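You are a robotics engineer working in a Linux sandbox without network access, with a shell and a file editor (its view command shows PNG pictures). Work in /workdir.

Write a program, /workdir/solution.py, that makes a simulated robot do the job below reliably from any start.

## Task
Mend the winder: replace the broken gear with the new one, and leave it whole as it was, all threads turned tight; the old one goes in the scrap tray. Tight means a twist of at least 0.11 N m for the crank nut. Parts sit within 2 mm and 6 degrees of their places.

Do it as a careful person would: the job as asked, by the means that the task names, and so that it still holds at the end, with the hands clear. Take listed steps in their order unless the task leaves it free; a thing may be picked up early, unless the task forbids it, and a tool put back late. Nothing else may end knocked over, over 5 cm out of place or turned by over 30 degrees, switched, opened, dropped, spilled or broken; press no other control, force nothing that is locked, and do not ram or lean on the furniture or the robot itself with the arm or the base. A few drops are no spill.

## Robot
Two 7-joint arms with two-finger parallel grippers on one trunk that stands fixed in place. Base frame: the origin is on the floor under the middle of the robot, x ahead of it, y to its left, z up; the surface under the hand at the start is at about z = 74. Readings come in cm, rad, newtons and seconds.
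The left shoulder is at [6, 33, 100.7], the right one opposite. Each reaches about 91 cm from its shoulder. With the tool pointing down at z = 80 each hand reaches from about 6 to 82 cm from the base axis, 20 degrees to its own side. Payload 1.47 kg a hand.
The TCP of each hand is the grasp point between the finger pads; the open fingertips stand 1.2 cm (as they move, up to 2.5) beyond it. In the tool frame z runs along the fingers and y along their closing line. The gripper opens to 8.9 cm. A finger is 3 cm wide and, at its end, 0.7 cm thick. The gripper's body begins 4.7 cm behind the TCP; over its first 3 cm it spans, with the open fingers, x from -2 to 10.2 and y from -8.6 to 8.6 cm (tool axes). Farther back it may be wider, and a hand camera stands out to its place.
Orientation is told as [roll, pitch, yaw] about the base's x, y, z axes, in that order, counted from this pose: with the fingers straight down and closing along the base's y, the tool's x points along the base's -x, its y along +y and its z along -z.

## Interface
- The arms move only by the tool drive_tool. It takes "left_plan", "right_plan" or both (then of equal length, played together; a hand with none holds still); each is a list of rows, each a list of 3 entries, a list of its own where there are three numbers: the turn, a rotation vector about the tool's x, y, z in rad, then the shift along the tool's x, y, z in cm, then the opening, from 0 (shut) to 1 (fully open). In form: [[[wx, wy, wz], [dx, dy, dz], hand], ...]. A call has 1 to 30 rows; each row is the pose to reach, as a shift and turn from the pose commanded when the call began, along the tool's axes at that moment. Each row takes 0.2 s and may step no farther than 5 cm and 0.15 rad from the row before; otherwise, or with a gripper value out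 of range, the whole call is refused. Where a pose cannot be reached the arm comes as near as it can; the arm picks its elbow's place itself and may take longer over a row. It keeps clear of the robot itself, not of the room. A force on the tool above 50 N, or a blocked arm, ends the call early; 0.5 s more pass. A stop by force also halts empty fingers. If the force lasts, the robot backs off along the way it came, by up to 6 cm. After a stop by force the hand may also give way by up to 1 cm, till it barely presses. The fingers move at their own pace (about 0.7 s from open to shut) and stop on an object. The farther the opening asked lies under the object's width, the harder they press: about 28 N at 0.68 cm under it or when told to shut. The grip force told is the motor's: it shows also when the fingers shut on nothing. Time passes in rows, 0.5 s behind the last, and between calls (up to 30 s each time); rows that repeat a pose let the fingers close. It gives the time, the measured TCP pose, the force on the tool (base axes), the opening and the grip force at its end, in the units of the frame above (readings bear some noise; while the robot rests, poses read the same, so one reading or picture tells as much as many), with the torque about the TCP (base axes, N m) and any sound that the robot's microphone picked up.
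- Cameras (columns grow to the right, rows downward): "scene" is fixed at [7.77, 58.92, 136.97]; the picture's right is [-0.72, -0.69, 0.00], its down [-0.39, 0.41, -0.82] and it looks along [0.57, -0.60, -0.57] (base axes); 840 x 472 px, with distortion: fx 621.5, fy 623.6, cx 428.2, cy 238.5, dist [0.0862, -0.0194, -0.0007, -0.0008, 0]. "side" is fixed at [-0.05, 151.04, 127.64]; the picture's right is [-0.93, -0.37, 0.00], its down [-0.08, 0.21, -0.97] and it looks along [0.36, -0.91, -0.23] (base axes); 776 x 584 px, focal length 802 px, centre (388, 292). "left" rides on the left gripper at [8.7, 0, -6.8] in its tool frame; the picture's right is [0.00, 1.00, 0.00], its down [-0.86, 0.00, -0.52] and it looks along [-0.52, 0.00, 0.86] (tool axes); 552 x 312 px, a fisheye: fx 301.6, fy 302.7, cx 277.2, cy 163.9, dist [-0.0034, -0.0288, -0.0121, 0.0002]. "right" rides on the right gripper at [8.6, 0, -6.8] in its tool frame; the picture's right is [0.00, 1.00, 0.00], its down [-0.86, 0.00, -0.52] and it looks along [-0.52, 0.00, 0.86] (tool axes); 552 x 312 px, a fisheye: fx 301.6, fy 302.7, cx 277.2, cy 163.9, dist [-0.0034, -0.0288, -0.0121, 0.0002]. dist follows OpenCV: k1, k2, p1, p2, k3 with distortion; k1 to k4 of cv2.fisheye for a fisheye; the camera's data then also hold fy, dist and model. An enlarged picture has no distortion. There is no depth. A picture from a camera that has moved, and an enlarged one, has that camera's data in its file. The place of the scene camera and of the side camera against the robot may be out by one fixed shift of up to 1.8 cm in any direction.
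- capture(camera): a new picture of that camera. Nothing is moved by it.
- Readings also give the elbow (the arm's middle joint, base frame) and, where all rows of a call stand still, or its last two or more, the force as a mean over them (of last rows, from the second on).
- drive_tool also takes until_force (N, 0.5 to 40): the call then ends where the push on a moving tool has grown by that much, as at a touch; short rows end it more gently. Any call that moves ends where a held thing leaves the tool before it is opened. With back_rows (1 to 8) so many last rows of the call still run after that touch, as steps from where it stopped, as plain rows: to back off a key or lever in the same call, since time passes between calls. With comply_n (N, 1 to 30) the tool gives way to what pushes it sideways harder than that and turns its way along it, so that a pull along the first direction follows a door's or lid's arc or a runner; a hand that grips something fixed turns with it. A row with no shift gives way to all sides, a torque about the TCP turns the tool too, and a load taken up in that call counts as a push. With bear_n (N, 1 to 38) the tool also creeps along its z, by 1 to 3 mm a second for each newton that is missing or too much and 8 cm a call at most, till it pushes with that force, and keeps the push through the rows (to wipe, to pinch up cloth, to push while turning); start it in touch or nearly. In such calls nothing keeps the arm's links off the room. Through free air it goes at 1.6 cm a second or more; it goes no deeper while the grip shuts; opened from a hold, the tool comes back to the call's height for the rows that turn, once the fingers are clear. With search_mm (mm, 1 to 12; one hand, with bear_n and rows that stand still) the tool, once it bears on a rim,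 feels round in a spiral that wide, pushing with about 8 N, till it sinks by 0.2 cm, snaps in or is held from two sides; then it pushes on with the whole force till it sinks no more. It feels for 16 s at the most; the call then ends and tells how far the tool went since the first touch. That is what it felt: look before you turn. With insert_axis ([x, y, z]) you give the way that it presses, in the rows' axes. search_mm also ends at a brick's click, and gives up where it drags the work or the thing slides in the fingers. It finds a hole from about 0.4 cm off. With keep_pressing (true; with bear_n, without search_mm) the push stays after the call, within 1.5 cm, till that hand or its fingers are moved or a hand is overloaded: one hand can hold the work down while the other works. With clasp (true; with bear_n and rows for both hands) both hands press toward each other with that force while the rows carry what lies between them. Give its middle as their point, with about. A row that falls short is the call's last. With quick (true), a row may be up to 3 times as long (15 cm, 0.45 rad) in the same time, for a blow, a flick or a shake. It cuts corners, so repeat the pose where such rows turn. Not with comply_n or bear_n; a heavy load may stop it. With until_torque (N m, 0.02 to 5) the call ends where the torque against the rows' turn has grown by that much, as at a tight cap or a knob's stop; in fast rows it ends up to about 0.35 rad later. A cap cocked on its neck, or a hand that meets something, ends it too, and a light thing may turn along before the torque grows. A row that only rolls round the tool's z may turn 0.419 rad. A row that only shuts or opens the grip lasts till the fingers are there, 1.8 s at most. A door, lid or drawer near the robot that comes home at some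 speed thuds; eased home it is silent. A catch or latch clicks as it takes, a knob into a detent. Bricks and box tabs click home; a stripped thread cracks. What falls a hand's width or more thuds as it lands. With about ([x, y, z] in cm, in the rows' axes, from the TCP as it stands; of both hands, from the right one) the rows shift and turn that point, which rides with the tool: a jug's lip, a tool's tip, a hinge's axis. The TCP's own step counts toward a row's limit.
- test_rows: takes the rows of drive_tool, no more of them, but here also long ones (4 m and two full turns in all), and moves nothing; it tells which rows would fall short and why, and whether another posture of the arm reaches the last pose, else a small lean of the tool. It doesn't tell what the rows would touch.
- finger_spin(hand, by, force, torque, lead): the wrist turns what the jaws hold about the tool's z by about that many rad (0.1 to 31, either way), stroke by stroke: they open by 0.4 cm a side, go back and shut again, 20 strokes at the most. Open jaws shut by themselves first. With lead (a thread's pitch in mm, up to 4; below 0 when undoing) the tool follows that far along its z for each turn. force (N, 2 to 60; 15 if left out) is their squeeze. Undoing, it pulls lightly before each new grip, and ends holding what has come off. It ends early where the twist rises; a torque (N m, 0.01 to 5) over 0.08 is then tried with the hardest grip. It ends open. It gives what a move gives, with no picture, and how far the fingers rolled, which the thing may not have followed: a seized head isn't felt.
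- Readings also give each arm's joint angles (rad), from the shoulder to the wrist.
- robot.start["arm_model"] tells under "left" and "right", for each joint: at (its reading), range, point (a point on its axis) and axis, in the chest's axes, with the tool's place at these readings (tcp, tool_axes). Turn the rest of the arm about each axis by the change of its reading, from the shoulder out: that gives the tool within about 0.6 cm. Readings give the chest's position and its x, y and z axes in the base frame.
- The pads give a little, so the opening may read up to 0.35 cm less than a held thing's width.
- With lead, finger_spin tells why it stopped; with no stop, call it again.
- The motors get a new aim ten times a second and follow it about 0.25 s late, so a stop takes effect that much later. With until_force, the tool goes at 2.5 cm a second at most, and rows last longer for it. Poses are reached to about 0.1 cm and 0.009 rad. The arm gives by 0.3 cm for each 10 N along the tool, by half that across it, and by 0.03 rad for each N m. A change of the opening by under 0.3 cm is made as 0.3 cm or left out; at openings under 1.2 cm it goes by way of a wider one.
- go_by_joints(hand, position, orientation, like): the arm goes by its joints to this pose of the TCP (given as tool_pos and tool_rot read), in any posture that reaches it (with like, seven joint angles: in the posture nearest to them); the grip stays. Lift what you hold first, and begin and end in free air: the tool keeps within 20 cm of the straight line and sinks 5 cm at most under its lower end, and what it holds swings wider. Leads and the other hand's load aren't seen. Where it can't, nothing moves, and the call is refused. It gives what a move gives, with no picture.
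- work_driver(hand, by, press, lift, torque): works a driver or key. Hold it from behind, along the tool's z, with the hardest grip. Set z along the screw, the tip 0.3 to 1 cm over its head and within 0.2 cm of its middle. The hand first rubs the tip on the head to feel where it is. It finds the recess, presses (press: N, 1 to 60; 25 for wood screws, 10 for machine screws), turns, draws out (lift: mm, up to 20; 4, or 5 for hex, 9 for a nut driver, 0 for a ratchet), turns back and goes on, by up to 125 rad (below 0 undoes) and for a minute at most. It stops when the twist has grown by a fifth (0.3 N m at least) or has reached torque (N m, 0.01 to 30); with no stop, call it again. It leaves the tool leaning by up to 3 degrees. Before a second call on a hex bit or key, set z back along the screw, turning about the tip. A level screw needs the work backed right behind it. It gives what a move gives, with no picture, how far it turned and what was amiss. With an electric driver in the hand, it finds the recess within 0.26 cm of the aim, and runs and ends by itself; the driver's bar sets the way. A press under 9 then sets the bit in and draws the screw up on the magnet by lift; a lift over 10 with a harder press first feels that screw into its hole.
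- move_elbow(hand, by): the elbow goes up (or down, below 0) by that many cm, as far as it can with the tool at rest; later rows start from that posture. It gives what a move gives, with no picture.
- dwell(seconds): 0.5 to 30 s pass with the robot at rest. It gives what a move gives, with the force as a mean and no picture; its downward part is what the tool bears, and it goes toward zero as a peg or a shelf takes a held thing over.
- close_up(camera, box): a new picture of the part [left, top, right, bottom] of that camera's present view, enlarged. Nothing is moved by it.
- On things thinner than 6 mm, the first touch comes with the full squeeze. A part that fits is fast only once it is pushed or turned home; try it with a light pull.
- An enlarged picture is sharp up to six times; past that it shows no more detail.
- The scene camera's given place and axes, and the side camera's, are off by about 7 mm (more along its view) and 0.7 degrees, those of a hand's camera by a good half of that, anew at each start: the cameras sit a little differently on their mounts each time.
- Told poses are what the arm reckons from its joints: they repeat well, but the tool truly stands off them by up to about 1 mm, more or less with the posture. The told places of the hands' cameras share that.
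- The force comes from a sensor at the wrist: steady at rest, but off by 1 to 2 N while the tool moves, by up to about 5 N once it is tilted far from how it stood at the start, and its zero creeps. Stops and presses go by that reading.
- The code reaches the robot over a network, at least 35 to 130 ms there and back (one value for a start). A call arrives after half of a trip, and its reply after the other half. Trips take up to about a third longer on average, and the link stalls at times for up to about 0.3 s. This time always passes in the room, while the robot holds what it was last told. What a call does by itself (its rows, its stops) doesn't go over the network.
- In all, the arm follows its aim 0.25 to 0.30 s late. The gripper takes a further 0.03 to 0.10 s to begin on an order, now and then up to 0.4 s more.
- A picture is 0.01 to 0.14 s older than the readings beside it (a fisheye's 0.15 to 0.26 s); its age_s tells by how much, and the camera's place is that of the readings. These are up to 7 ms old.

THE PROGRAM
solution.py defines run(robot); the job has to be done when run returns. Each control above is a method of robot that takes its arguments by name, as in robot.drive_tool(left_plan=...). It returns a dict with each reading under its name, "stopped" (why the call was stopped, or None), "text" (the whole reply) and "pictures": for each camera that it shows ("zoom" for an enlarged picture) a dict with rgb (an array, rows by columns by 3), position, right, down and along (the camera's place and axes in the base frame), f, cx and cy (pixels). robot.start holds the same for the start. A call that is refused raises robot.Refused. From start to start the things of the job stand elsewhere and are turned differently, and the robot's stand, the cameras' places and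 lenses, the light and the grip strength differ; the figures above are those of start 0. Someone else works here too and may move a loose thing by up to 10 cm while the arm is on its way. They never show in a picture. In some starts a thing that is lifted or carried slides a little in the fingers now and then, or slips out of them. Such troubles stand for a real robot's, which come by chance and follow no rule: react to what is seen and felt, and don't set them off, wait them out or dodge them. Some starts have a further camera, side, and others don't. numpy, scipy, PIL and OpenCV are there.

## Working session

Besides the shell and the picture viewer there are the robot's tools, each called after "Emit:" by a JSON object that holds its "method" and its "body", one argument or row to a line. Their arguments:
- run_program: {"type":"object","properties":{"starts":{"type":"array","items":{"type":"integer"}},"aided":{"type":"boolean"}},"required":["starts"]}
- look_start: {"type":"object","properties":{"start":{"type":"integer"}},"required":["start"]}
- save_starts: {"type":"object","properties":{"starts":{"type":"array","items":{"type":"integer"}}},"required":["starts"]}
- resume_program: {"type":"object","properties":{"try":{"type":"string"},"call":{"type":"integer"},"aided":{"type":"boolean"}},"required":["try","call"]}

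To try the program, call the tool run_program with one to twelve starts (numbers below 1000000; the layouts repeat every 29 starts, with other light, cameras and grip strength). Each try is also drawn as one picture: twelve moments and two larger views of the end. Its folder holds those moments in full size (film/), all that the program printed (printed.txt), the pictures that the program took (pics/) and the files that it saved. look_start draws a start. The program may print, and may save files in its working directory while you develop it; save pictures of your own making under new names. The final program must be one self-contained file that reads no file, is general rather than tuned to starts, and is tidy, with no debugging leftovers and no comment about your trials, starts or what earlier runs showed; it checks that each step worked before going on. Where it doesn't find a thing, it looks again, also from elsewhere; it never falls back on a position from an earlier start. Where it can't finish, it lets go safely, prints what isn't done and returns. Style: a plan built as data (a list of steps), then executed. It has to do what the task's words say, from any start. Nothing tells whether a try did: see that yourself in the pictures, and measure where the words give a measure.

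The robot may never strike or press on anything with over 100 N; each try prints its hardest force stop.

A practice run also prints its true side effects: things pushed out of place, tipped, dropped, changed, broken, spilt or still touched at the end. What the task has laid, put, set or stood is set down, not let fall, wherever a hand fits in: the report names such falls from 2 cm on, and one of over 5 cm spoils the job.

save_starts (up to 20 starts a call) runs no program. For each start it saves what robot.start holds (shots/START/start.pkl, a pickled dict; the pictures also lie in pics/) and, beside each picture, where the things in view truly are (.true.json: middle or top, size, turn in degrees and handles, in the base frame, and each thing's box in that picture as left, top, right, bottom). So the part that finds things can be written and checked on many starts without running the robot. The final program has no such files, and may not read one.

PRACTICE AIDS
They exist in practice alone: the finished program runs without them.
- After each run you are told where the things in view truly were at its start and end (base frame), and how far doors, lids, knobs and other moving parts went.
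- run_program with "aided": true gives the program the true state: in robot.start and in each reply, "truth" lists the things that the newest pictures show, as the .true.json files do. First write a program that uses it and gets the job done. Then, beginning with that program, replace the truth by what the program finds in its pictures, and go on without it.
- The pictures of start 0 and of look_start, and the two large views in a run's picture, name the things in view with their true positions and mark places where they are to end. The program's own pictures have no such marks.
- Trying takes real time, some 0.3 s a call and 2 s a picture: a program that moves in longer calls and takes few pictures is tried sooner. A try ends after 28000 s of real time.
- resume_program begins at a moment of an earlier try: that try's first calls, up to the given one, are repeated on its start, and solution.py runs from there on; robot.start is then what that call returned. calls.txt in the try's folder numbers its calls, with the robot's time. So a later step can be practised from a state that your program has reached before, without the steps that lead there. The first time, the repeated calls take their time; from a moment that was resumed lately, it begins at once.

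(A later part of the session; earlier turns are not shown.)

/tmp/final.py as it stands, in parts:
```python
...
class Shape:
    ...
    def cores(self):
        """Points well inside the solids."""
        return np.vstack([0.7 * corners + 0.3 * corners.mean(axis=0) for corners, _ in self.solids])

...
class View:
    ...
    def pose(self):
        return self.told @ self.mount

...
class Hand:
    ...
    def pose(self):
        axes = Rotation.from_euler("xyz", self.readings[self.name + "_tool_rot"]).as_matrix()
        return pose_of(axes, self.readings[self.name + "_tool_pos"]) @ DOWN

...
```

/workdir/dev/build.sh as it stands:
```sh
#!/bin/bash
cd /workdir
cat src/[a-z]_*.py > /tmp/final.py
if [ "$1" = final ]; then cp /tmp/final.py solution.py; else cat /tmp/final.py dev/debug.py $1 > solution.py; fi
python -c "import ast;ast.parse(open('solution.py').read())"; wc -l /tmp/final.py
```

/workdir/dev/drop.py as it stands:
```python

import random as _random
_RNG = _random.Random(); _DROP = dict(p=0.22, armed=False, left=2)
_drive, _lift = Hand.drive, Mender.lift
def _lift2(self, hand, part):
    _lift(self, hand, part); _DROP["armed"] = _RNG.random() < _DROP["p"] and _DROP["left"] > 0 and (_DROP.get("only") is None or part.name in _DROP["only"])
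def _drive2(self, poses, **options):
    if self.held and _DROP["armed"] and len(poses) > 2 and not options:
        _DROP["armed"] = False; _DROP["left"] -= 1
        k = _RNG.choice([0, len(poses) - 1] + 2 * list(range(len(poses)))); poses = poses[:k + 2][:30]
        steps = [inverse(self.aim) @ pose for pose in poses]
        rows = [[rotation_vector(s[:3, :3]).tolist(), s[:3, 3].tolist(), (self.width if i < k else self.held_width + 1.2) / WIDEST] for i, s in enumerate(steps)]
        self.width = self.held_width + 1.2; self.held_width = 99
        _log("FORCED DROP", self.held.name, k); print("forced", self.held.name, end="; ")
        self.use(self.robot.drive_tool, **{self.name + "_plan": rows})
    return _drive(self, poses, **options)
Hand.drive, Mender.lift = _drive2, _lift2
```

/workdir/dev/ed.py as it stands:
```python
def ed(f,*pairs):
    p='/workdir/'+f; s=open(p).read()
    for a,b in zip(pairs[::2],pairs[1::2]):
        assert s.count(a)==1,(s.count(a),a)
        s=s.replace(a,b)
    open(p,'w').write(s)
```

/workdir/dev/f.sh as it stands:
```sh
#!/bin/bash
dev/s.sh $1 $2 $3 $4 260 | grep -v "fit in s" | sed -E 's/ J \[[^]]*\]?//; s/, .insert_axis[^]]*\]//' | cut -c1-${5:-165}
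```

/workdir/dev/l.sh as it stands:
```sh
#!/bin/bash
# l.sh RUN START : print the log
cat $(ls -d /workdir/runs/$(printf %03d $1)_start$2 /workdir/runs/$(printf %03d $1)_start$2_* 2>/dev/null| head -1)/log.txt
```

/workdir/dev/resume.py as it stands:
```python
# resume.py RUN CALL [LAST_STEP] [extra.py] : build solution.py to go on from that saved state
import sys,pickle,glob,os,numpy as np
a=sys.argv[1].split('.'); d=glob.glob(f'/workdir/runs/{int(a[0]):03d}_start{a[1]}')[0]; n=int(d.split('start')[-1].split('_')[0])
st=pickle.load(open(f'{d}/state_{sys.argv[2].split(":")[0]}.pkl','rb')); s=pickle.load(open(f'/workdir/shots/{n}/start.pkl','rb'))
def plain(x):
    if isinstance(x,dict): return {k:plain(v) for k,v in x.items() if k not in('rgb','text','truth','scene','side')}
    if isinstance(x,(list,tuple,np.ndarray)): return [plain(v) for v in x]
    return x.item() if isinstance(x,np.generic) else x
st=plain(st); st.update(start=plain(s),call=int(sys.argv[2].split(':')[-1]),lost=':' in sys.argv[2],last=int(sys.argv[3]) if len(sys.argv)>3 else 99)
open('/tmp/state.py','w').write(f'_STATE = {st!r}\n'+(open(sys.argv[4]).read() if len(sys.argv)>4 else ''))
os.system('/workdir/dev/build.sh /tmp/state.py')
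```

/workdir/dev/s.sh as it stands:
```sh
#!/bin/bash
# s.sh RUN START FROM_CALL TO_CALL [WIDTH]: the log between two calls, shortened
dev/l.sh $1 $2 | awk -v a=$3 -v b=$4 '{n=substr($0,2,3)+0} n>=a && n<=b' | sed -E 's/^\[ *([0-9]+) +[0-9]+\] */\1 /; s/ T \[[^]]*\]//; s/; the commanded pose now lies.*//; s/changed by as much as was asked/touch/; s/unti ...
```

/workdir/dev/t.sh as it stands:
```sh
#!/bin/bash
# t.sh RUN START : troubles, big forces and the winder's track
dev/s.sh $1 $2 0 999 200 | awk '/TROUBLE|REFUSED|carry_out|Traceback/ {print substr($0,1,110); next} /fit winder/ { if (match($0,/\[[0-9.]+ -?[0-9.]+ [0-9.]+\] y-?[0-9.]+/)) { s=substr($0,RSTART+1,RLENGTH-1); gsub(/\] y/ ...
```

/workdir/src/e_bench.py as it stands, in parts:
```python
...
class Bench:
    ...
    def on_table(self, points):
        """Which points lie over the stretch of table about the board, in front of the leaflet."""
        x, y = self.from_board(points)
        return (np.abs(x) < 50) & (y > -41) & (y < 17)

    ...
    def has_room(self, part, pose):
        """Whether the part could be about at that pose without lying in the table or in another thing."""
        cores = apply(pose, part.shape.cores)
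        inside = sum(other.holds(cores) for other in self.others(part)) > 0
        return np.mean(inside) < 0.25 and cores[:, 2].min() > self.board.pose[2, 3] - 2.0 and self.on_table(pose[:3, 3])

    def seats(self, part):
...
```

```bash
cd /workdir; dev/f.sh 45 150 0 130 150 | grep "sight" | head -24; dev/f.sh 43 150 24 30 200 | grep "^[0-9]* \. \|FORCED"
```

```text
34 sight cone v[101] [50.39  9.11 75.98] 6s 0.33 [61.67 9.92 77.22] y-104.4 t60.6 | err [38.29 13.66  3.25] dyaw 6.6 tilt 101 next 0.30/t40 0.28/t46 0
36 sight cone v[102] [50.39  9.11 75.98] 6s 0.33 [49.11 13.71 80.35] y83.5 t79.3 | err [34.15 15.61  4.93] dyaw 17.5 tilt 101 next 0.23/t80 0.24/t44 0
38 sight cone v[103] [49.56 18.03 75.98] 5s 0.49 [48.34 14.71 80.36] y79.1 t75.1 | err [33.13 16.27  5.28] dyaw 14.1 tilt 101 next 0.41/t90 0.27/t79 0
42 sight cone v[104, 105] [52.69 14.36 80.83] 11s 0.12 [49.35 15.49 82.68] y78.1 t85.2 | err [34.08 17.13  6.78] dyaw 17.1 tilt 100 next 
44 sight cone v[106] [48.25  0.08 75.98] 6s 0.31 [52.04 10.08 81.28] y78.1 t93.6 | err [36.77 11.8   4.79] dyaw 20.1 tilt 100 next 0.27/t62 0.20/t95 0
46 sight cone v[107] [67.51 16.73 75.98] 6s 0.26 [59.01 9.32 78.35] y137.7 t45.1 | err [41.14 14.85  5.5 ] dyaw -3.3 tilt 99 next 0.23/t75 0.24/t45 0.
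48 sight cone v[108] [66.2  -1.22 75.98] 6s 0.41 [61.69 3.79 78.21] y-102.8 t72.3 | err [36.86  8.72  3.75] dyaw 40.2 tilt 95 next 0.20/t6 0.24/t76 0.
52 sight cone v[109, 110] [57.42  4.14 78.85] 11s 0.08 [49.02 5.36 79.82] y78.6 t108.1 | err [33.04  8.44  2.45] dyaw 41.6 tilt 95 next 0.07/t108 0.11
54 sight cone v[111] [31.6  19.34 75.98] 3s 0.14 [26.94 16.12 78.84] y117.8 t93.9 | err [10.73 22.33  2.62] dyaw -9.2 tilt 95 next 0.15/t63 0.14/t12 0
58 sight cone v[112] [30.3   1.39 75.98] 3s 0.77 [16.81 -6.47 76.45] y122.7 t94.5 | err [0.38 0.11 0.18] dyaw -4.3 tilt 95 next 0.49/t65 0.43/t46 0.42
62 sight cone v[113, 114] [20.54 -4.41 76.31] 6s nothing
66 sight cone v[115] [50.86 35.99 75.98] 3s 0.36 [47.41 33.97 78.75] y85.7 t98.2 | err [31.7  37.61  2.17] dyaw -41.3 tilt 95 next 0.21/t44 0.17/t87 0
68 sight cone v[116] [ 46.95 -17.87  75.98] 4s 0.35 [45.77 -22.18 78.43] y83.4 t75.6 | err [ 29.94 -18.67   3.71] dyaw -43.6 tilt 95 next 0.32/t79 0.3
70 sight cone v[117] [68.81 34.68 75.98] 6s 0.23 [72.54 28.07 82.42] y96.7 t89.1 | err [56.86 32.62  6.59] dyaw -30.3 tilt 95 next 0.25/t29 0.24/t30 0
72 sight cone v[118] [ 64.9  -19.18  75.98] 6s 0.32 [59.11 -21.26 80.27] y-127.0 t78.3 | err [ 34.98 -14.48   5.33] dyaw 16.0 tilt 95 next 0.27/t58 0.
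74 sight cone v[119] [32.91 37.29 75.98] 3s 0.21 [24.51 48.95 77.49] y11.2 t61.4 | err [ 5.05 48.89  3.86] dyaw -25.8 tilt 95 next 0.15/t46 0.15/t27 0
78 sight cone v[120] [ 28.99 -16.57  75.98] 3s 0.56 [20.09 -12.39 79.39] y88.0 t114.9 | err [ 4.   -8.39  1.49] dyaw -39.0 tilt 95 next 0.47/t116 0.14
82 sight cone v[121, 122] [ 24.21 -12.39  78.07] 5s nothing
86 sight cone v[123, 124] [ 23.98 -24.96  77.73] 5s 0.24 [19.36 -29.08 78.47] y89.9 t109.1 | err [  3.45 -25.07   1.01] dyaw -37.1 tilt 95 next 
91 sight cone v[125] [ 45.64 -35.82  75.98] 4s 0.46 [43.31 -26.07 77.71] y74.0 t72.5 | err [ 27.28 -23.28   3.24] dyaw 37.0 tilt 95 next 0.37/t68 0.35
101 sight cone v[130] [ 63.59 -37.13  75.98] 6s 0.24 [64.95 -29.88 75.26] y-71.4 t18.3 | err [ 43.11 -26.29   3.87] dyaw -18.4 tilt 95 next 0.23/t18 0
103 sight cone v[131] [ 27.69 -34.52  75.98] 2s 0.26 [21.82 -34.84 77.72] y-118.3 t73.8 | err [ -2.6  -28.7    3.15] dyaw 24.7 tilt 95 next 0.25/t77 0
105 sight cone v[132] [50.39  9.11 75.98] 6s 0.38 [50.35 7.65 81.34] y78.7 t112.0 | err [34.26 10.76  3.65] dyaw 41.7 tilt 95 next 0.35/t112 0.30/t46 
107 sight cone v[133] [50.39  9.11 75.98] 6s 0.35 [62.39 10.03 77.60] y-110.0 t64.5 | err [37.9  15.33  3.74] dyaw 33.0 tilt 95 next 0.30/t44 0.26/t56
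25 . l 1  -> [56.26, 10.59, 89.97] [-0.003, 0.0, -2.827] F [-0.4, -0.2, 0.1] o 6.01  
26 . l 11 {'uf': 5} -> [56.27, 10.58, 86.46] [-0.004, 0.0, -2.819] F [-0.2, -0.4, 0.2] o 6.01  
27 . l 1  -> [56.26, 10.6, 86.53] [-0.004, 0.0, -2.819] F [-0.4, -0.4, 0.2] o 3.57  
28 . l 6 {'uf': 9} -> [56.25, 10.59, 88.64] [-0.004, -0.002, -2.819] F [-0.2, -0.3, -0.2] o 3.57  
28 FORCED DROP cone 4
29 . l 6  -> [50.41, 9.2, 88.54] [-0.002, 0.002, -2.817] F [-0.2, -0.2, 0.0] o 4.77  
30 . l 1  -> [50.41, 9.16, 88.56] [-0.002, 0.002, -2.817] F [0.0, -0.1, 0.1] o 6.05  
```

```bash
cd /workdir; python - <<'E'
exec(open('dev/ed.py').read())
ed('src/e_bench.py','''        return np.mean(inside) < 0.25 and cores[:, 2].min() > self.board.pose[2, 3] - 2.0 and self.on_table(pose[:3, 3])
''','''        return np.mean(inside) < 0.25 and cores[:, 2].min() > self.board.pose[2, 3] - 2 and self.on_table(cores).any()
''')
E
python dev/resume.py 43.150 21:31 0
```

```text
1833 /tmp/final.py
```

Emit:
{"method": "resume_program", "body": {
  "try": "043_start150",
  "call": 31,
  "aided": true
}}

```text
start 150: the program ran to its end; ended at 287 s after 56 calls; force stops 0; side effects: none; picture: runs/046_start150/film.png
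truly, at the start (base frame, cm): winder base middle [55.3, 6.0, 80.1], turned -102.0 degrees; new gear middle [65.8, -27.8, 76.4], turned -23.0 degrees; gear guard middle [55.0, 4.9, 78.8], turned -102.0 degrees; winder crank middle [53.9, -0.6, 80.7], turned -102.0 degrees; winding cone middle [56.2, 10.6, 83.3], turned -102.0 degrees; crank nut middle [54.3, 1.2, 80.9], turned -102.0 degrees; broken gear middle [54.3, 1.2, 78.3], turned -102.0 degrees; scrap tray top [52.0, -25.5, 75.2], turned -104.0 degrees; scrap tray middle [52.0, -25.5, 75.8], turned 166.0 degrees; winder parts board middle [58.0, -0.4, 74.4], turned -94.0 degrees
truly, at the end (base frame, cm): winder base middle [55.3, 6.0, 80.1], turned -102.0 degrees; new gear middle [65.8, -27.8, 76.4], turned -23.0 degrees; spindle pinion middle [56.2, 10.6, 78.3], turned -102.0 degrees; gear guard middle [55.0, 4.9, 78.8], turned -102.0 degrees; winder crank middle [53.9, -0.6, 80.7], turned -102.0 degrees; winding cone middle [63.2, -13.0, 79.5], turned -139.0 degrees; crank nut middle [54.3, 1.2, 80.9], turned -102.0 degrees; broken gear middle [54.3, 1.2, 78.3], turned -102.0 degrees; scrap tray top [52.0, -25.5, 75.2], turned -104.0 degrees; lavender soap middle [57.0, 55.0, 75.0], turned -95.0 degrees; scrap tray middle [52.0, -25.5, 75.8], turned 166.0 degrees; cedar ring middle [58.0, 63.0, 74.8], turned 90.0 degrees; folded jumper middle [40.4, 70.5, 78.3], turned -89.0 degrees; folded jumper middle [41.0, 71.3, 75.8], turned -91.0 degrees; woollens tray middle [38.5, 73.5, 75.1], turned -90.0 degrees
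calls 87 pictures 119 t 287 real 261
```

```bash
cd /workdir; python dev/resume.py 43.155 344:353 11
```

```text
1833 /tmp/final.py
```

Emit:
{"method": "resume_program", "body": {
  "try": "043_start155",
  "call": 353,
  "aided": true
}}

```text
start 155: the program ran to its end; ended at 1543 s after 151 calls; force stops 0; side effects: none; picture: runs/047_start155/film.png
truly, at the start (base frame, cm): winder base middle [62.4, 21.6, 80.1], turned -102.0 degrees; new gear middle [72.0, -24.9, 76.2], turned 159.0 degrees; gear guard middle [62.1, 20.5, 78.8], turned -102.0 degrees; winder crank middle [60.9, 15.0, 80.7], turned -102.0 degrees; winding cone middle [63.3, 26.2, 83.3], turned -102.0 degrees; crank nut middle [61.3, 16.8, 80.9], turned -102.0 degrees; broken gear middle [61.3, 16.8, 78.3], turned -102.0 degrees; scrap tray top [60.4, -3.8, 75.2], turned 88.0 degrees; scrap tray middle [60.4, -3.8, 75.8], turned -2.0 degrees; winder parts board middle [63.0, 9.7, 74.4], turned -89.0 degrees
truly, at the end (base frame, cm): winder base middle [62.3, 21.6, 80.1], turned -102.0 degrees; new gear middle [61.3, 16.8, 78.3], turned 168.0 degrees; gear guard middle [62.1, 20.5, 78.8], turned -102.0 degrees; winder crank middle [61.0, 15.1, 80.7], turned -102.0 degrees; winding cone middle [63.3, 26.2, 83.3], turned -104.0 degrees; crank nut middle [61.3, 16.8, 80.9], turned -50.0 degrees; broken gear middle [60.3, -3.6, 76.8], turned -102.0 degrees; scrap tray top [60.4, -3.8, 75.2], turned 88.0 degrees; lavender soap middle [62.0, 65.0, 75.0], turned -95.0 degrees; folded jumper middle [45.4, 80.5, 78.3], turned -89.0 degrees; cedar ring middle [63.0, 73.0, 74.8], turned 90.0 degrees; folded jumper middle [46.0, 81.3, 75.8], turned -91.0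 degrees
the nut slipped out of the left hand; looking again
calls 504 pictures 137 t 1542 real 2093
```

```bash
cd /workdir; cp -r src bak/src_047; sed -i 's/p=0.22, armed=False, left=2/p=0.3, armed=False, left=3/' dev/drop.py; dev/build.sh dev/drop.py
```

```text
1833 /tmp/final.py
```

Emit:
{"method": "run_program", "body": {
  "starts": [160,161,162,163,164,165,166,167,168,169,170,171],
  "aided": true
}}

```text
start 160: the program ran to its end; ended at 1192 s after 302 calls; force stops 0; side effects: none; picture: runs/048_start160/film.png
truly, at the start (base frame, cm): winder base middle [62.4, 7.7, 80.1], turned -101.0 degrees; new gear middle [73.1, -19.8, 76.4], turned 50.0 degrees; gear guard middle [62.1, 6.6, 78.8], turned -101.0 degrees; winder crank middle [61.1, 1.1, 80.7], turned -101.0 degrees; winding cone middle [63.3, 12.3, 83.3], turned -101.0 degrees; crank nut middle [61.4, 2.9, 80.9], turned -101.0 degrees; broken gear middle [61.4, 2.9, 78.3], turned -101.0 degrees; scrap tray top [59.0, -16.8, 75.2], turned 4.0 degrees; scrap tray middle [59.0, -16.8, 75.8], turned -86.0 degrees; winder parts board middle [63.0, 4.7, 74.4], turned -86.0 degrees
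truly, at the end (base frame, cm): winder base middle [62.3, 7.7, 80.1], turned -101.0 degrees; new gear middle [61.4, 2.9, 78.3], turned 79.0 degrees; gear guard middle [62.1, 6.6, 78.8], turned -101.0 degrees; winder crank middle [61.0, 1.1, 80.7], turned -101.0 degrees; winding cone middle [63.3, 12.3, 83.3], turned -101.0 degrees; crank nut middle [61.4, 2.9, 80.9], turned -9.0 degrees; broken gear middle [59.1, -16.7, 76.8], turned -101.0 degrees; scrap tray top [59.0, -16.8, 75.2], turned 4.0 degrees; lavender soap middle [62.0, 60.0, 75.0], turned -95.0 degrees; folded jumper middle [45.4, 75.5, 78.3], turned -89.0 degrees; cedar ring middle [63.0, 68.0, 74.8], turned 90.0 degrees; folded jumper middle [46.0, 76.3, 75.8], turned -91.0 degrees; scrap tray middle [59.0, -16.8, 75.8], turned -86.0 degrees; woollens tray middle [43.5, 78.5, 75.1], turned -90.0 degrees
forced crank; the crank slipped out of the left hand; looking again
forced crank; the crank slipped out of the left hand; looking again
forced new gear; the new gear slipped out of the right hand; looking again
calls 302 pictures 74 t 1192 real 2597

start 161: the program ran to its end; ended at 1202 s after 354 calls; force stops 0; side effects: none; picture: runs/048_start161/film.png
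truly, at the start (base frame, cm): winder base middle [60.3, 29.9, 80.1], turned -103.0 degrees; new gear middle [66.8, -10.8, 76.4], turned -20.0 degrees; gear guard middle [60.1, 28.8, 78.8], turned -103.0 degrees; winder crank middle [58.8, 23.4, 80.7], turned -103.0 degrees; winding cone middle [61.4, 34.5, 83.3], turned -103.0 degrees; crank nut middle [59.2, 25.1, 80.9], turned -103.0 degrees; broken gear middle [59.2, 25.1, 78.3], turned -103.0 degrees; scrap tray top [49.7, 8.4, 75.2], turned 155.0 degrees; scrap tray middle [49.7, 8.4, 75.8], turned 65.0 degrees; winder parts board middle [58.0, 17.2, 74.4], turned -93.0 degrees; lavender soap middle [57.0, 70.0, 75.0], turned -95.0 degrees
truly, at the end (base frame, cm): winder base middle [60.1, 29.9, 80.1], turned -103.0 degrees; new gear middle [59.0, 25.1, 78.3], turned -11.0 degrees; gear guard middle [59.8, 28.7, 78.8], turned -103.0 degrees; winder crank middle [58.6, 23.3, 80.7], turned -101.0 degrees; winding cone middle [61.2, 34.5, 83.3], turned 4.0 degrees; crank nut middle [59.0, 25.1, 80.9], turned -97.0 degrees; broken gear middle [49.8, 8.4, 76.8], turned -102.0 degrees; scrap tray top [49.7, 8.3, 75.2], turned 155.0 degrees; lavender soap middle [57.0, 70.0, 75.0], turned -95.0 degrees; winder parts board middle [58.0, 17.2, 74.4], turned -93.0 degrees; cedar ring middle [58.0, 78.0, 74.8], turned 90.0 degrees; scrap tray middle [49.7, 8.3, 75.8], turned 65.0 degrees
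forced cone; the cone slipped out of the left hand; looking again
the cone is stuck; looking again
the fingers did not close on the cone; looking again
the cone is stuck; looking again
forced cone; the cone slipped out of the left hand; looking again
forced crank; the crank slipped out of the left hand; looking again
calls 354 pictures 81 t 1202 real 2465

start 162: the program ran to its end; ended at 1012 s after 278 calls; force stops 0; side effects: none; picture: runs/048_start162/film.png
truly, at the start (base frame, cm): winder base middle [69.6, 15.2, 80.1], turned -73.0 degrees; new gear middle [77.5, -22.9, 76.4], turned 14.0 degrees; gear guard middle [69.9, 14.1, 78.8], turned -73.0 degrees; winder crank middle [71.5, 8.8, 80.7], turned -73.0 degrees; winding cone middle [68.3, 19.7, 83.3], turned -73.0 degrees; crank nut middle [71.0, 10.5, 80.9], turned -73.0 degrees; broken gear middle [71.0, 10.5, 78.3], turned -73.0 degrees; scrap tray top [62.1, -13.5, 75.2], turned -4.0 degrees; scrap tray middle [62.1, -13.5, 75.8], turned -94.0 degrees; winder parts board middle [69.0, 7.2, 74.4], turned -94.0 degrees
truly, at the end (base frame, cm): winder base middle [69.6, 15.2, 80.1], turned -73.0 degrees; new gear middle [71.0, 10.5, 78.3], turned 16.0 degrees; gear guard middle [70.0, 14.2, 78.8], turned -73.0 degrees; winder crank middle [71.5, 8.7, 80.7], turned -74.0 degrees; winding cone middle [68.3, 19.7, 83.3], turned -73.0 degrees; crank nut middle [71.0, 10.5, 80.9], turned -111.0 degrees; broken gear middle [62.2, -13.5, 76.8], turned -73.0 degrees; scrap tray top [62.1, -13.5, 75.2], turned -4.0 degrees; lavender soap middle [67.0, 65.0, 75.0], turned -95.0 degrees; folded jumper middle [50.4, 80.5, 78.3], turned -89.0 degrees; scrap tray middle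 [62.1, -13.5, 75.8], turned -94.0 degrees; folded jumper middle [51.0, 81.3, 75.8], turned -91.0 degrees; cedar ring middle [68.0, 73.0, 74.8], turned 90.0 degrees
the broken gear slipped out of the left hand; looking again
calls 278 pictures 61 t 1012 real 1984

start 163: the program ran to its end; ended at 936 s after 376 calls; force stops 0; side effects: none; picture: runs/048_start163/film.png
truly, at the start (base frame, cm): winder base middle [60.2, 15.7, 80.1], turned -101.0 degrees; new gear middle [67.3, -15.5, 76.4], turned 10.0 degrees; gear guard middle [60.0, 14.5, 78.8], turned -101.0 degrees; winder crank middle [58.9, 9.0, 80.7], turned -101.0 degrees; winding cone middle [61.2, 20.2, 83.3], turned -101.0 degrees; crank nut middle [59.3, 10.8, 80.9], turned -101.0 degrees; broken gear middle [59.3, 10.8, 78.3], turned -101.0 degrees; scrap tray top [49.9, -6.4, 75.2], turned -135.0 degrees; scrap tray middle [49.9, -6.4, 75.8], turned 135.0 degrees; winder parts board middle [57.6, 7.3, 74.4], turned -94.0 degrees; winder leaflet middle [87.3, 4.0, 87.3], turned -89.0 degrees
truly, at the end (base frame, cm): winder base middle [60.2, 15.7, 80.1], turned -101.0 degrees; new gear middle [59.3, 10.8, 78.3], turned -13.0 degrees; idler gear middle [60.5, 16.8, 77.2], turned -98.0 degrees; spindle pinion middle [61.2, 20.3, 78.3], turned -102.0 degrees; gear guard middle [62.2, 35.1, 75.7], turned 176.0 degrees; winder crank middle [68.2, -0.3, 76.9], turned -102.0 degrees; winding cone middle [41.1, 16.5, 78.7], turned -101.0 degrees; crank nut middle [68.5, 6.7, 75.5], turned 27.0 degrees; broken gear middle [49.9, -6.5, 76.8], turned -101.0 degrees; scrap tray top [49.9, -6.4, 75.2], turned -135.0 degrees; lavender soap middle [57.0, 60.0, 75.0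], turned -95.0 degrees; cedar ring middle [58.0, 68.0, 74.8], turned 90.0 degrees; folded jumper middle [40.4, 75.5, 78.3], turned -89.0 degrees; folded jumper middle [41.0, 76.3, 75.8], turned -91.0 degrees; woollens tray middle [38.5, 78.5, 75.1], turned -90.0 degrees; scrap tray middle [49.9, -6.4, 75.8], turned 135.0 degrees
forced nut; the nut slipped out of the left hand; looking again
forced crank; the crank slipped out of the left hand; looking again
forced new gear; the new gear slipped out of the right hand; looking again
Stopped: no attempt with the guard worked. Not done: put the guard on, put the crank on, screw the crank nut tight, put the cone on, see that the crank points as it did.
calls 376 pictures 80 t 936 real 2138

start 164: the program ran to its end; ended at 1227 s after 364 calls; force stops 0; side effects: none; picture: runs/048_start164/film.png
truly, at the start (base frame, cm): winder base middle [59.3, 9.1, 80.1], turned -66.0 degrees; new gear middle [65.4, -22.1, 76.4], turned -40.0 degrees; gear guard middle [59.8, 8.1, 78.8], turned -66.0 degrees; winder crank middle [62.1, 3.0, 80.7], turned -66.0 degrees; winding cone middle [57.4, 13.4, 83.3], turned -66.0 degrees; crank nut middle [61.3, 4.6, 80.9], turned -66.0 degrees; broken gear middle [61.3, 4.6, 78.3], turned -66.0 degrees; scrap tray top [51.6, -15.1, 75.2], turned -4.0 degrees; scrap tray middle [51.6, -15.1, 75.8], turned -94.0 degrees; winder parts board middle [58.4, 5.7, 74.4], turned -94.0 degrees
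truly, at the end (base frame, cm): winder base middle [59.2, 9.1, 80.1], turned -66.0 degrees; new gear middle [61.3, 4.6, 78.3], turned -65.0 degrees; gear guard middle [59.7, 8.1, 78.8], turned -66.0 degrees; winder crank middle [62.0, 2.9, 80.7], turned -65.0 degrees; winding cone middle [57.3, 13.4, 83.3], turned -54.0 degrees; crank nut middle [61.3, 4.6, 80.9], turned -156.0 degrees; broken gear middle [51.6, -15.1, 76.8], turned -65.0 degrees; scrap tray top [51.6, -15.1, 75.2], turned -4.0 degrees; lavender soap middle [57.0, 65.0, 75.0], turned -95.0 degrees; scrap tray middle [51.6, -15.1, 75.8], turned -94.0 degrees; cedar ring middle [58.0, 73.0, 74.8], turned 90.0 degrees; folded jumper middle [40.4, 80.5, 78.3], turned -89.0 degrees; folded jumper middle [41.0, 81.3, 75.8], turned -91.0 degrees
forced crank; the crank slipped out of the left hand; looking again
forced crank; the crank slipped out of the left hand; looking again
the nut slipped out of the left hand; looking again
forced nut; the nut slipped out of the left hand; looking again
calls 364 pictures 82 t 1227 real 2639

start 165: the program ran to its end; ended at 4062 s after 659 calls; force stops 0; side effects: none; picture: runs/048_start165/film.png
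truly, at the start (base frame, cm): winder base middle [64.9, 11.8, 80.1], turned -85.0 degrees; new gear middle [75.9, -13.4, 76.4], turned 77.0 degrees; spindle pinion middle [64.4, 16.5, 78.3], turned -85.0 degrees; gear guard middle [65.0, 10.7, 78.8], turned -85.0 degrees; winder crank middle [65.5, 5.1, 80.7], turned -85.0 degrees; winding cone middle [64.4, 16.5, 83.3], turned -85.0 degrees; crank nut middle [65.3, 6.9, 80.9], turned -85.0 degrees; broken gear middle [65.3, 6.9, 78.3], turned -85.0 degrees; scrap tray top [61.4, -8.7, 75.2], turned -80.0 degrees; scrap tray middle [61.4, -8.7, 75.8], turned -170.0 degrees; winder parts board middle [65.0, 14.3, 74.4], turned -91.0 degrees; winder leaflet middle [91.5, 17.5, 87.3], turned -89.0 degrees; lavender soap middle [62.0, 70.0, 75.0], turned -95.0 degrees
truly, at the end (base frame, cm): winder base middle [64.8, 11.8, 80.1], turned -85.0 degrees; new gear middle [65.3, 6.9, 78.3], turned 95.0 degrees; idler gear middle [64.7, 12.9, 77.2], turned -85.0 degrees; spindle pinion middle [64.4, 16.4, 78.3], turned -85.0 degrees; gear guard middle [65.2, 24.1, 79.5], turned -28.0 degrees; winder crank middle [71.5, 42.4, 76.9], turned -85.0 degrees; winding cone middle [46.8, 12.6, 78.7], turned -85.0 degrees; crank nut middle [75.0, 20.0, 75.5], turned -148.0 degrees; broken gear middle [61.3, -8.8, 76.8], turned -84.0 degrees; scrap tray top [61.3, -8.7, 75.2], turned -80.0 degrees; lavender soap middle [62.0, 70.0, 75.0], turned -95.0 degrees; winder parts board middle [65.0, 14.3, 74.4], turned -91.0 degrees; cedar ring middle [63.0, 78.0, 74.8], turned 90.0 degrees
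forced new gear; the new gear slipped out of the right hand; looking again
forced new gear; the new gear slipped out of the right hand; looking again
forced guard; the guard slipped out of the left hand; looking again
the guard is not where it was; looking again
the guard is not where it was; looking again
Stopped: the guard is nowhere to be seen. Not done: put the guard on, put the crank on, screw the crank nut tight, put the cone on, see that the crank points as it did.
calls 659 pictures 250 t 4062 real 6405

start 166: the program ran to its end; ended at 920 s after 350 calls; force stops 0; side effects: none; picture: runs/048_start166/film.png
truly, at the start (base frame, cm): winder base middle [63.0, 22.0, 80.1], turned -99.0 degrees; new gear middle [73.9, -17.7, 76.4], turned -13.0 degrees; gear guard middle [62.8, 20.9, 78.8], turned -99.0 degrees; winder crank middle [62.0, 15.4, 80.7], turned -99.0 degrees; winding cone middle [63.7, 26.7, 83.3], turned -99.0 degrees; crank nut middle [62.3, 17.2, 80.9], turned -99.0 degrees; broken gear middle [62.3, 17.2, 78.3], turned -99.0 degrees; scrap tray top [63.0, 0.3, 75.2], turned 86.0 degrees; scrap tray middle [63.0, 0.3, 75.8], turned -4.0 degrees; winder parts board middle [62.7, 12.6, 74.4], turned -90.0 degrees
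truly, at the end (base frame, cm): winder base middle [63.0, 22.0, 80.1], turned -99.0 degrees; new gear middle [62.2, 17.1, 78.3], turned -9.0 degrees; spindle pinion middle [63.7, 26.6, 78.3], turned -99.0 degrees; gear guard middle [63.1, 41.4, 75.7], turned -170.0 degrees; winder crank middle [73.0, 13.1, 76.9], turned -90.0 degrees; winding cone middle [52.2, 23.3, 79.5], turned -98.0 degrees; crank nut middle [73.0, 21.3, 75.5], turned -165.0 degrees; broken gear middle [63.0, 0.3, 76.8], turned -100.0 degrees; scrap tray top [63.0, 0.3, 75.2], turned 86.0 degrees; lavender soap middle [62.0, 65.0, 75.0], turned -95.0 degrees; folded jumper middle [45.4, 80.5, 78.3], turned -89.0 degrees; cedar ring middle [63.0, 73.0, 74.8], turned 90.0 degrees; folded jumper middle [46.0, 81.3, 75.8], turned -91.0 degrees; winder parts board middle [62.7, 12.6, 74.4], turned -90.0 degrees; woollens tray middle [43.5, 83.5, 75.1], turned -90.0 degrees
forced cone; the cone slipped out of the left hand; looking again
forced guard; the guard slipped out of the left hand; looking again
Stopped: no attempt with the guard worked. Not done: put the guard on, put the crank on, screw the crank nut tight, put the cone on, see that the crank points as it did.
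calls 350 pictures 74 t 920 real 1998

start 167: the program ran to its end; ended at 999 s after 262 calls; force stops 0; side effects: none; picture: runs/048_start167/film.png
truly, at the start (base frame, cm): winder base middle [64.3, 9.9, 80.1], turned -103.0 degrees; new gear middle [68.6, -23.2, 76.4], turned 152.0 degrees; gear guard middle [64.1, 8.8, 78.8], turned -103.0 degrees; winder crank middle [62.8, 3.4, 80.7], turned -103.0 degrees; winding cone middle [65.4, 14.5, 83.3], turned -103.0 degrees; crank nut middle [63.2, 5.1, 80.9], turned -103.0 degrees; broken gear middle [63.2, 5.1, 78.3], turned -103.0 degrees; scrap tray top [55.0, -13.7, 75.2], turned -7.0 degrees; scrap tray middle [55.0, -13.7, 75.8], turned -97.0 degrees; winder parts board middle [62.9, 6.7, 74.4], turned -97.0 degrees; lavender soap middle [62.0, 60.0, 75.0], turned -95.0 degrees
truly, at the end (base frame, cm): winder base middle [64.3, 9.9, 80.1], turned -104.0 degrees; new gear middle [63.1, 5.1, 78.3], turned 165.0 degrees; gear guard middle [64.0, 8.8, 78.8], turned -104.0 degrees; winder crank middle [62.6, 3.3, 80.7], turned -105.0 degrees; winding cone middle [65.4, 14.5, 83.3], turned -104.0 degrees; crank nut middle [63.1, 5.1, 80.9], turned 69.0 degrees; broken gear middle [55.0, -13.6, 76.8], turned -104.0 degrees; scrap tray top [55.0, -13.7, 75.2], turned -7.0 degrees; lavender soap middle [62.0, 60.0, 75.0], turned -95.0 degrees; folded jumper middle [45.4, 75.5, 78.3], turned -89.0 degrees; cedar ring middle [63.0, 68.0, 74.8], turned 90.0 degrees; folded jumper middle [46.0, 76.3, 75.8], turned -91.0 degrees; scrap tray middle [55.0, -13.7, 75.8], turned -97.0 degrees; woollens tray middle [43.5, 78.5, 75.1], turned -90.0 degrees
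forced guard; the guard slipped out of the left hand; looking again
forced crank; the crank slipped out of the left hand; looking again
calls 262 pictures 59 t 999 real 2310

start 168: the program ran to its end; ended at 1057 s after 290 calls; force stops 0; side effects: none; picture: runs/048_start168/film.png
truly, at the start (base frame, cm): winder base middle [59.5, 20.6, 80.1], turned -80.0 degrees; new gear middle [67.4, -10.1, 76.4], turned 32.0 degrees; gear guard middle [59.7, 19.5, 78.8], turned -80.0 degrees; winder crank middle [60.6, 13.9, 80.7], turned -80.0 degrees; winding cone middle [58.7, 25.2, 83.3], turned -80.0 degrees; crank nut middle [60.3, 15.7, 80.9], turned -80.0 degrees; broken gear middle [60.3, 15.7, 78.3], turned -80.0 degrees; scrap tray top [48.6, -4.2, 75.2], turned -109.0 degrees; scrap tray middle [48.6, -4.2, 75.8], turned 161.0 degrees; winder parts board middle [58.8, 9.1, 74.4], turned -92.0 degrees; lavender soap middle [57.0, 65.0, 75.0], turned -95.0 degrees
truly, at the end (base frame, cm): winder base middle [59.5, 20.5, 80.1], turned -80.0 degrees; new gear middle [60.3, 15.7, 78.3], turned 8.0 degrees; gear guard middle [59.7, 19.4, 78.8], turned -81.0 degrees; winder crank middle [60.6, 13.9, 80.7], turned -82.0 degrees; winding cone middle [58.7, 25.1, 83.3], turned -80.0 degrees; crank nut middle [60.3, 15.7, 80.9], turned -74.0 degrees; broken gear middle [48.6, -4.2, 76.8], turned -81.0 degrees; scrap tray top [48.6, -4.2, 75.2], turned -109.0 degrees; lavender soap middle [57.0, 65.0, 75.0], turned -95.0 degrees; cedar ring middle [58.0, 73.0, 74.8], turned 90.0 degrees; folded jumper middle [40.4, 80.5, 78.3], turned -89.0 degrees; folded jumper middle [41.0, 81.3, 75.8], turned -91.0 degrees
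forced crank; the crank slipped out of the left hand; looking again
forced crank; the crank slipped out of the left hand; looking again
forced guard; the guard slipped out of the left hand; looking again
the broken gear slipped out of the left hand; looking again
the crank is not where it was; looking again
calls 290 pictures 67 t 1057 real 2367

start 169: the program ran to its end; ended at 1375 s after 353 calls; force stops 0; side effects: none; picture: runs/048_start169/film.png
truly, at the start (base frame, cm): winder base middle [55.9, 8.8, 80.1], turned -97.0 degrees; new gear middle [61.8, -19.8, 76.4], turned 36.0 degrees; gear guard middle [55.8, 7.7, 78.8], turned -97.0 degrees; winder crank middle [55.1, 2.1, 80.7], turned -97.0 degrees; winding cone middle [56.5, 13.5, 83.3], turned -97.0 degrees; crank nut middle [55.3, 3.9, 80.9], turned -97.0 degrees; broken gear middle [55.3, 3.9, 78.3], turned -97.0 degrees; scrap tray top [47.9, -11.6, 75.2], turned -96.0 degrees; scrap tray middle [47.9, -11.6, 75.8], turned 174.0 degrees; winder parts board middle [57.9, 0.3, 74.4], turned -89.0 degrees
truly, at the end (base frame, cm): winder base middle [55.9, 8.8, 80.1], turned -97.0 degrees; new gear middle [55.2, 3.9, 78.3], turned -7.0 degrees; gear guard middle [55.8, 7.7, 78.8], turned -97.0 degrees; winder crank middle [55.0, 2.1, 80.7], turned -97.0 degrees; winding cone middle [56.4, 13.4, 83.3], turned -97.0 degrees; crank nut middle [55.3, 4.0, 80.9], turned -164.0 degrees; broken gear middle [48.0, -11.6, 76.8], turned -98.0 degrees; scrap tray top [47.9, -11.6, 75.2], turned -96.0 degrees; lavender soap middle [57.0, 55.0, 75.0], turned -95.0 degrees; folded jumper middle [40.4, 70.5, 78.3], turned -89.0 degrees; cedar ring middle [58.0, 63.0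, 74.8], turned 90.0 degrees; folded jumper middle [41.0, 71.3, 75.8], turned -91.0 degrees; woollens tray middle [38.5, 73.5, 75.1], turned -90.0 degrees; scrap tray middle [47.9, -11.6, 75.8], turned 174.0 degrees
forced nut; the nut slipped out of the left hand; looking again
forced crank; the crank slipped out of the left hand; looking again
the guard slipped out of the left hand; looking again
forced guard; the guard slipped out of the left hand; looking again
the broken gear slipped out of the left hand; looking again
calls 353 pictures 79 t 1375 real 2927

start 170: the program ran to its end; ended at 1006 s after 294 calls; force stops 0; side effects: none; picture: runs/048_start170/film.png
truly, at the start (base frame, cm): winder base middle [54.4, 1.0, 80.1], turned -75.0 degrees; new gear middle [69.8, -21.3, 76.4], turned -128.0 degrees; gear guard middle [54.6, -0.1, 78.8], turned -75.0 degrees; winder crank middle [56.1, -5.5, 80.7], turned -75.0 degrees; winding cone middle [53.2, 5.5, 83.3], turned -75.0 degrees; crank nut middle [55.6, -3.8, 80.9], turned -75.0 degrees; broken gear middle [55.6, -3.8, 78.3], turned -75.0 degrees; scrap tray top [54.0, -18.4, 75.2], turned 4.0 degrees; scrap tray middle [54.0, -18.4, 75.8], turned -86.0 degrees; winder parts board middle [58.0, 3.2, 74.4], turned -86.0 degrees
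truly, at the end (base frame, cm): winder base middle [54.3, 1.0, 80.1], turned -75.0 degrees; new gear middle [55.6, -3.7, 78.3], turned -166.0 degrees; gear guard middle [54.7, -0.1, 78.8], turned -75.0 degrees; winder crank middle [56.0, -5.5, 80.7], turned -76.0 degrees; winding cone middle [53.2, 5.5, 83.3], turned -68.0 degrees; crank nut middle [55.6, -3.8, 80.9], turned 16.0 degrees; broken gear middle [54.0, -18.4, 76.8], turned -75.0 degrees; scrap tray top [54.0, -18.4, 75.2], turned 4.0 degrees; lavender soap middle [57.0, 65.0, 75.0], turned -95.0 degrees; scrap tray middle [54.0, -18.4, 75.8], turned -86.0 degrees; cedar ring middle [58.0, 73.0, 74.8], turned 90.0 degrees; folded jumper middle [40.4, 80.5, 78.3], turned -89.0 degrees; folded jumper middle [41.0, 81.3, 75.8], turned -91.0 degrees
forced cone; the cone slipped out of the left hand; looking again
forced new gear; the new gear slipped out of the right hand; looking again
forced new gear; the new gear slipped out of the right hand; looking again
the fingers did not close on the nut; looking again
calls 294 pictures 68 t 1006 real 2144

start 171: the program ran to its end; ended at 1278 s after 383 calls; force stops 0; side effects: none; picture: runs/048_start171/film.png
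truly, at the start (base frame, cm): winder base middle [60.0, 21.3, 80.1], turned -86.0 degrees; new gear middle [70.9, -16.3, 76.3], turned 176.0 degrees; gear guard middle [60.0, 20.2, 78.8], turned -86.0 degrees; winder crank middle [60.5, 14.6, 80.7], turned -86.0 degrees; winding cone middle [59.6, 26.0, 83.3], turned -86.0 degrees; crank nut middle [60.3, 16.4, 80.9], turned -86.0 degrees; broken gear middle [60.3, 16.4, 78.3], turned -86.0 degrees; scrap tray top [65.7, 0.9, 75.2], turned 78.0 degrees; scrap tray middle [65.7, 0.9, 75.8], turned -12.0 degrees; winder parts board middle [59.1, 12.5, 74.4], turned -93.0 degrees
truly, at the end (base frame, cm): winder base middle [59.9, 21.3, 80.1], turned -86.0 degrees; new gear middle [60.2, 16.3, 78.3], turned -175.0 degrees; gear guard middle [59.9, 20.1, 78.8], turned -86.0 degrees; winder crank middle [60.4, 14.5, 80.7], turned -85.0 degrees; winding cone middle [59.6, 25.9, 83.3], turned 98.0 degrees; crank nut middle [60.2, 16.3, 80.9], turned -80.0 degrees; broken gear middle [65.8, 0.9, 76.8], turned -86.0 degrees; scrap tray top [65.7, 0.9, 75.2], turned 78.0 degrees; lavender soap middle [57.0, 70.0, 75.0], turned -95.0 degrees; cedar ring middle [58.0, 78.0, 74.8], turned 90.0 degrees; winder parts board middle [59.1, 12.5, 74.4], turned -93.0 degrees
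forced cone; the cone slipped out of the left hand; looking again
the cone slipped out of the right hand; looking again
forced cone; the cone slipped out of the left hand; looking again
the left arm fell short; looking again
the left arm fell short; looking again
forced guard; the guard slipped out of the left hand; looking again
calls 383 pictures 85 t 1278 real 2568
```

```bash
cd /workdir; for s in 163 166; do dev/l.sh 48 $s | awk '/carry_out.*guard/{n++} n==2' | sed -E 's/ T \[[^]]*\]//; s/^\[ *([0-9]+) +[0-9]+\] */\1 /' | grep -E "= guard|approach|park|insert|TROUB|uf|until_force': 9" | head -16 | cut -c1-190; done; dev/t.sh 48 163 | grep "fit winder" | tail -1;  dev/t.sh 48 166 | grep "fit winder" | tail -1
```

```text
194 = guard [54.63 35.57 74.81] y176.2 t1.1 seat [25.19 -3.06  0.02] | err [ 0.22 -0.06 -0.02] dyaw 0.2 tilt 0
194 approach left guard 
203 . l drive 3 {'until_force': 9} -> [59.48, 35.18, 78.92] [-0.006, 0.001, -1.646] F [0.1, -0.2, 0.0] o 1.0 J [0.1, 0.5, -0.1, 2.0, 0.1, 0.7, 1.4]  
203 park left
205 = guard [58.58 35.39 76.15] y175.6 t0.3 seat [24.58 -1.73  0.  ] | err [ 0.15 -0.1  -0.02] dyaw -0.4 tilt 1
210 = guard [58.66 35.39 74.69] y175.6 t0.2 seat [24.58 -3.19  0.  ] | err [ 0.23 -0.1  -0.09] dyaw -0.4 tilt 0
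212 = guard [58.65 35.34 74.80] y175.6 t0.0 seat [24.53 -3.08  0.  ] | err [ 0.23 -0.15 -0.  ] dyaw -0.4 tilt 0
212 = guard [58.65 35.34 74.80] y175.6 t0.0 seat [24.53 -3.08  0.  ] | err [ 0.23 -0.15 -0.  ] dyaw -0.4 tilt 0
212 approach left guard 
218 . l drive 3 {'until_force': 9} -> [63.44, 34.99, 78.99] [-0.002, 0.0, -1.65] F [0.1, 0.0, -0.2] o 1.0 J [0.1, 0.6, -0.1, 1.8, 0.1, 0.8, 1.4]  
218 park left
220 = guard [58.60 35.37 76.20] y175.4 t0.3 seat [24.56 -1.68  0.01] | err [ 0.19 -0.03 -0.11] dyaw -0.6 tilt 0
225 = guard [58.63 35.38 74.71] y175.4 t0.1 seat [24.57 -3.17  0.  ] | err [ 0.11 -0.12 -0.08] dyaw -0.6 tilt 0
227 = guard [58.64 35.36 74.80] y175.4 t0.0 seat [24.55 -3.08  0.  ] | err [ 0.12 -0.14  0.  ] dyaw -0.6 tilt 0
227 = guard [58.64 35.36 74.80] y175.4 t0.0 seat [24.55 -3.08  0.  ] | err [ 0.12 -0.14  0.  ] dyaw -0.6 tilt 0
227 approach left guard 
168 = guard [55.19 41.37 74.83] y179.7 t0.0 seat [25.16 -3.14  0.  ] | err [-0.02  0.05  0.03] dyaw -0.3 tilt 0
168 approach left guard 
175 . l drive 3 {'until_force': 9} -> [59.92, 41.34, 78.94] [-0.002, 0.0, 1.566] F [0.6, -0.9, -1.6] o 1.0 J [-0.4, 0.5, 0.2, 1.9, -0.2, 0.7, -1.6]  
175 insert left
176 TROUBLE the guard slipped out of the left hand
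185 = guard [55.54 38.89 74.84] y-171.9 t0.0 seat [22.67 -3.12  0.  ] | err [-0.11 -0.08  0.04] dyaw -0.9 tilt 0
185 = guard [55.54 38.89 74.84] y-171.9 t0.0 seat [22.67 -3.12  0.  ] | err [-0.11 -0.08  0.04] dyaw -0.9 tilt 0
185 approach left guard 
192 . l drive 3 {'until_force': 9} -> [60.32, 39.49, 78.98] [0.0, 0.0, -1.424] F [0.3, -0.5, -1.2] o 1.0 J [0.1, 0.5, -0.2, 1.9, 0.2, 0.7, 1.5]  
192 park left
194 = guard [59.21 40.66 76.34] y-171.9 t0.1 seat [23.66 -1.62  0.  ] | err [-0.04 -0.11  0.04] dyaw -0.9 tilt 0
199 = guard [59.26 40.64 74.81] y-171.4 t0.2 seat [23.64 -3.16  0.  ] | err [ 0.   -0.19  0.02] dyaw -0.4 tilt 0
201 = guard [59.20 40.64 74.82] y-171.2 t0.0 seat [23.64 -3.15  0.  ] | err [-0.05 -0.18  0.02] dyaw -0.2 tilt 0
201 = guard [59.20 40.64 74.82] y-171.2 t0.0 seat [23.64 -3.15  0.  ] | err [-0.05 -0.18  0.02] dyaw -0.2 tilt 0
201 approach left guard 
207 . l drive 3 {'until_force': 9} -> [64.0, 41.43, 79.0] [-0.002, -0.002, -1.428] F [0.3, -0.6, -1.2] o 1.0 J [0.1, 0.6, -0.2, 1.7, 0.2, 0.8, 1.5]  
26 fit winder v[10] (False,) score 0.60 n1340 flat [59.38 10.76 74.81] y-101.3 t0.0 | err [ 0.14 -0.14  0.  ] 
28 fit winder v[11] (False,) score 0.71 n1332 flat [62.08 17.08 74.84] y-99.4 t0.0 | err [-0.12 -0.09  0.04] d
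```

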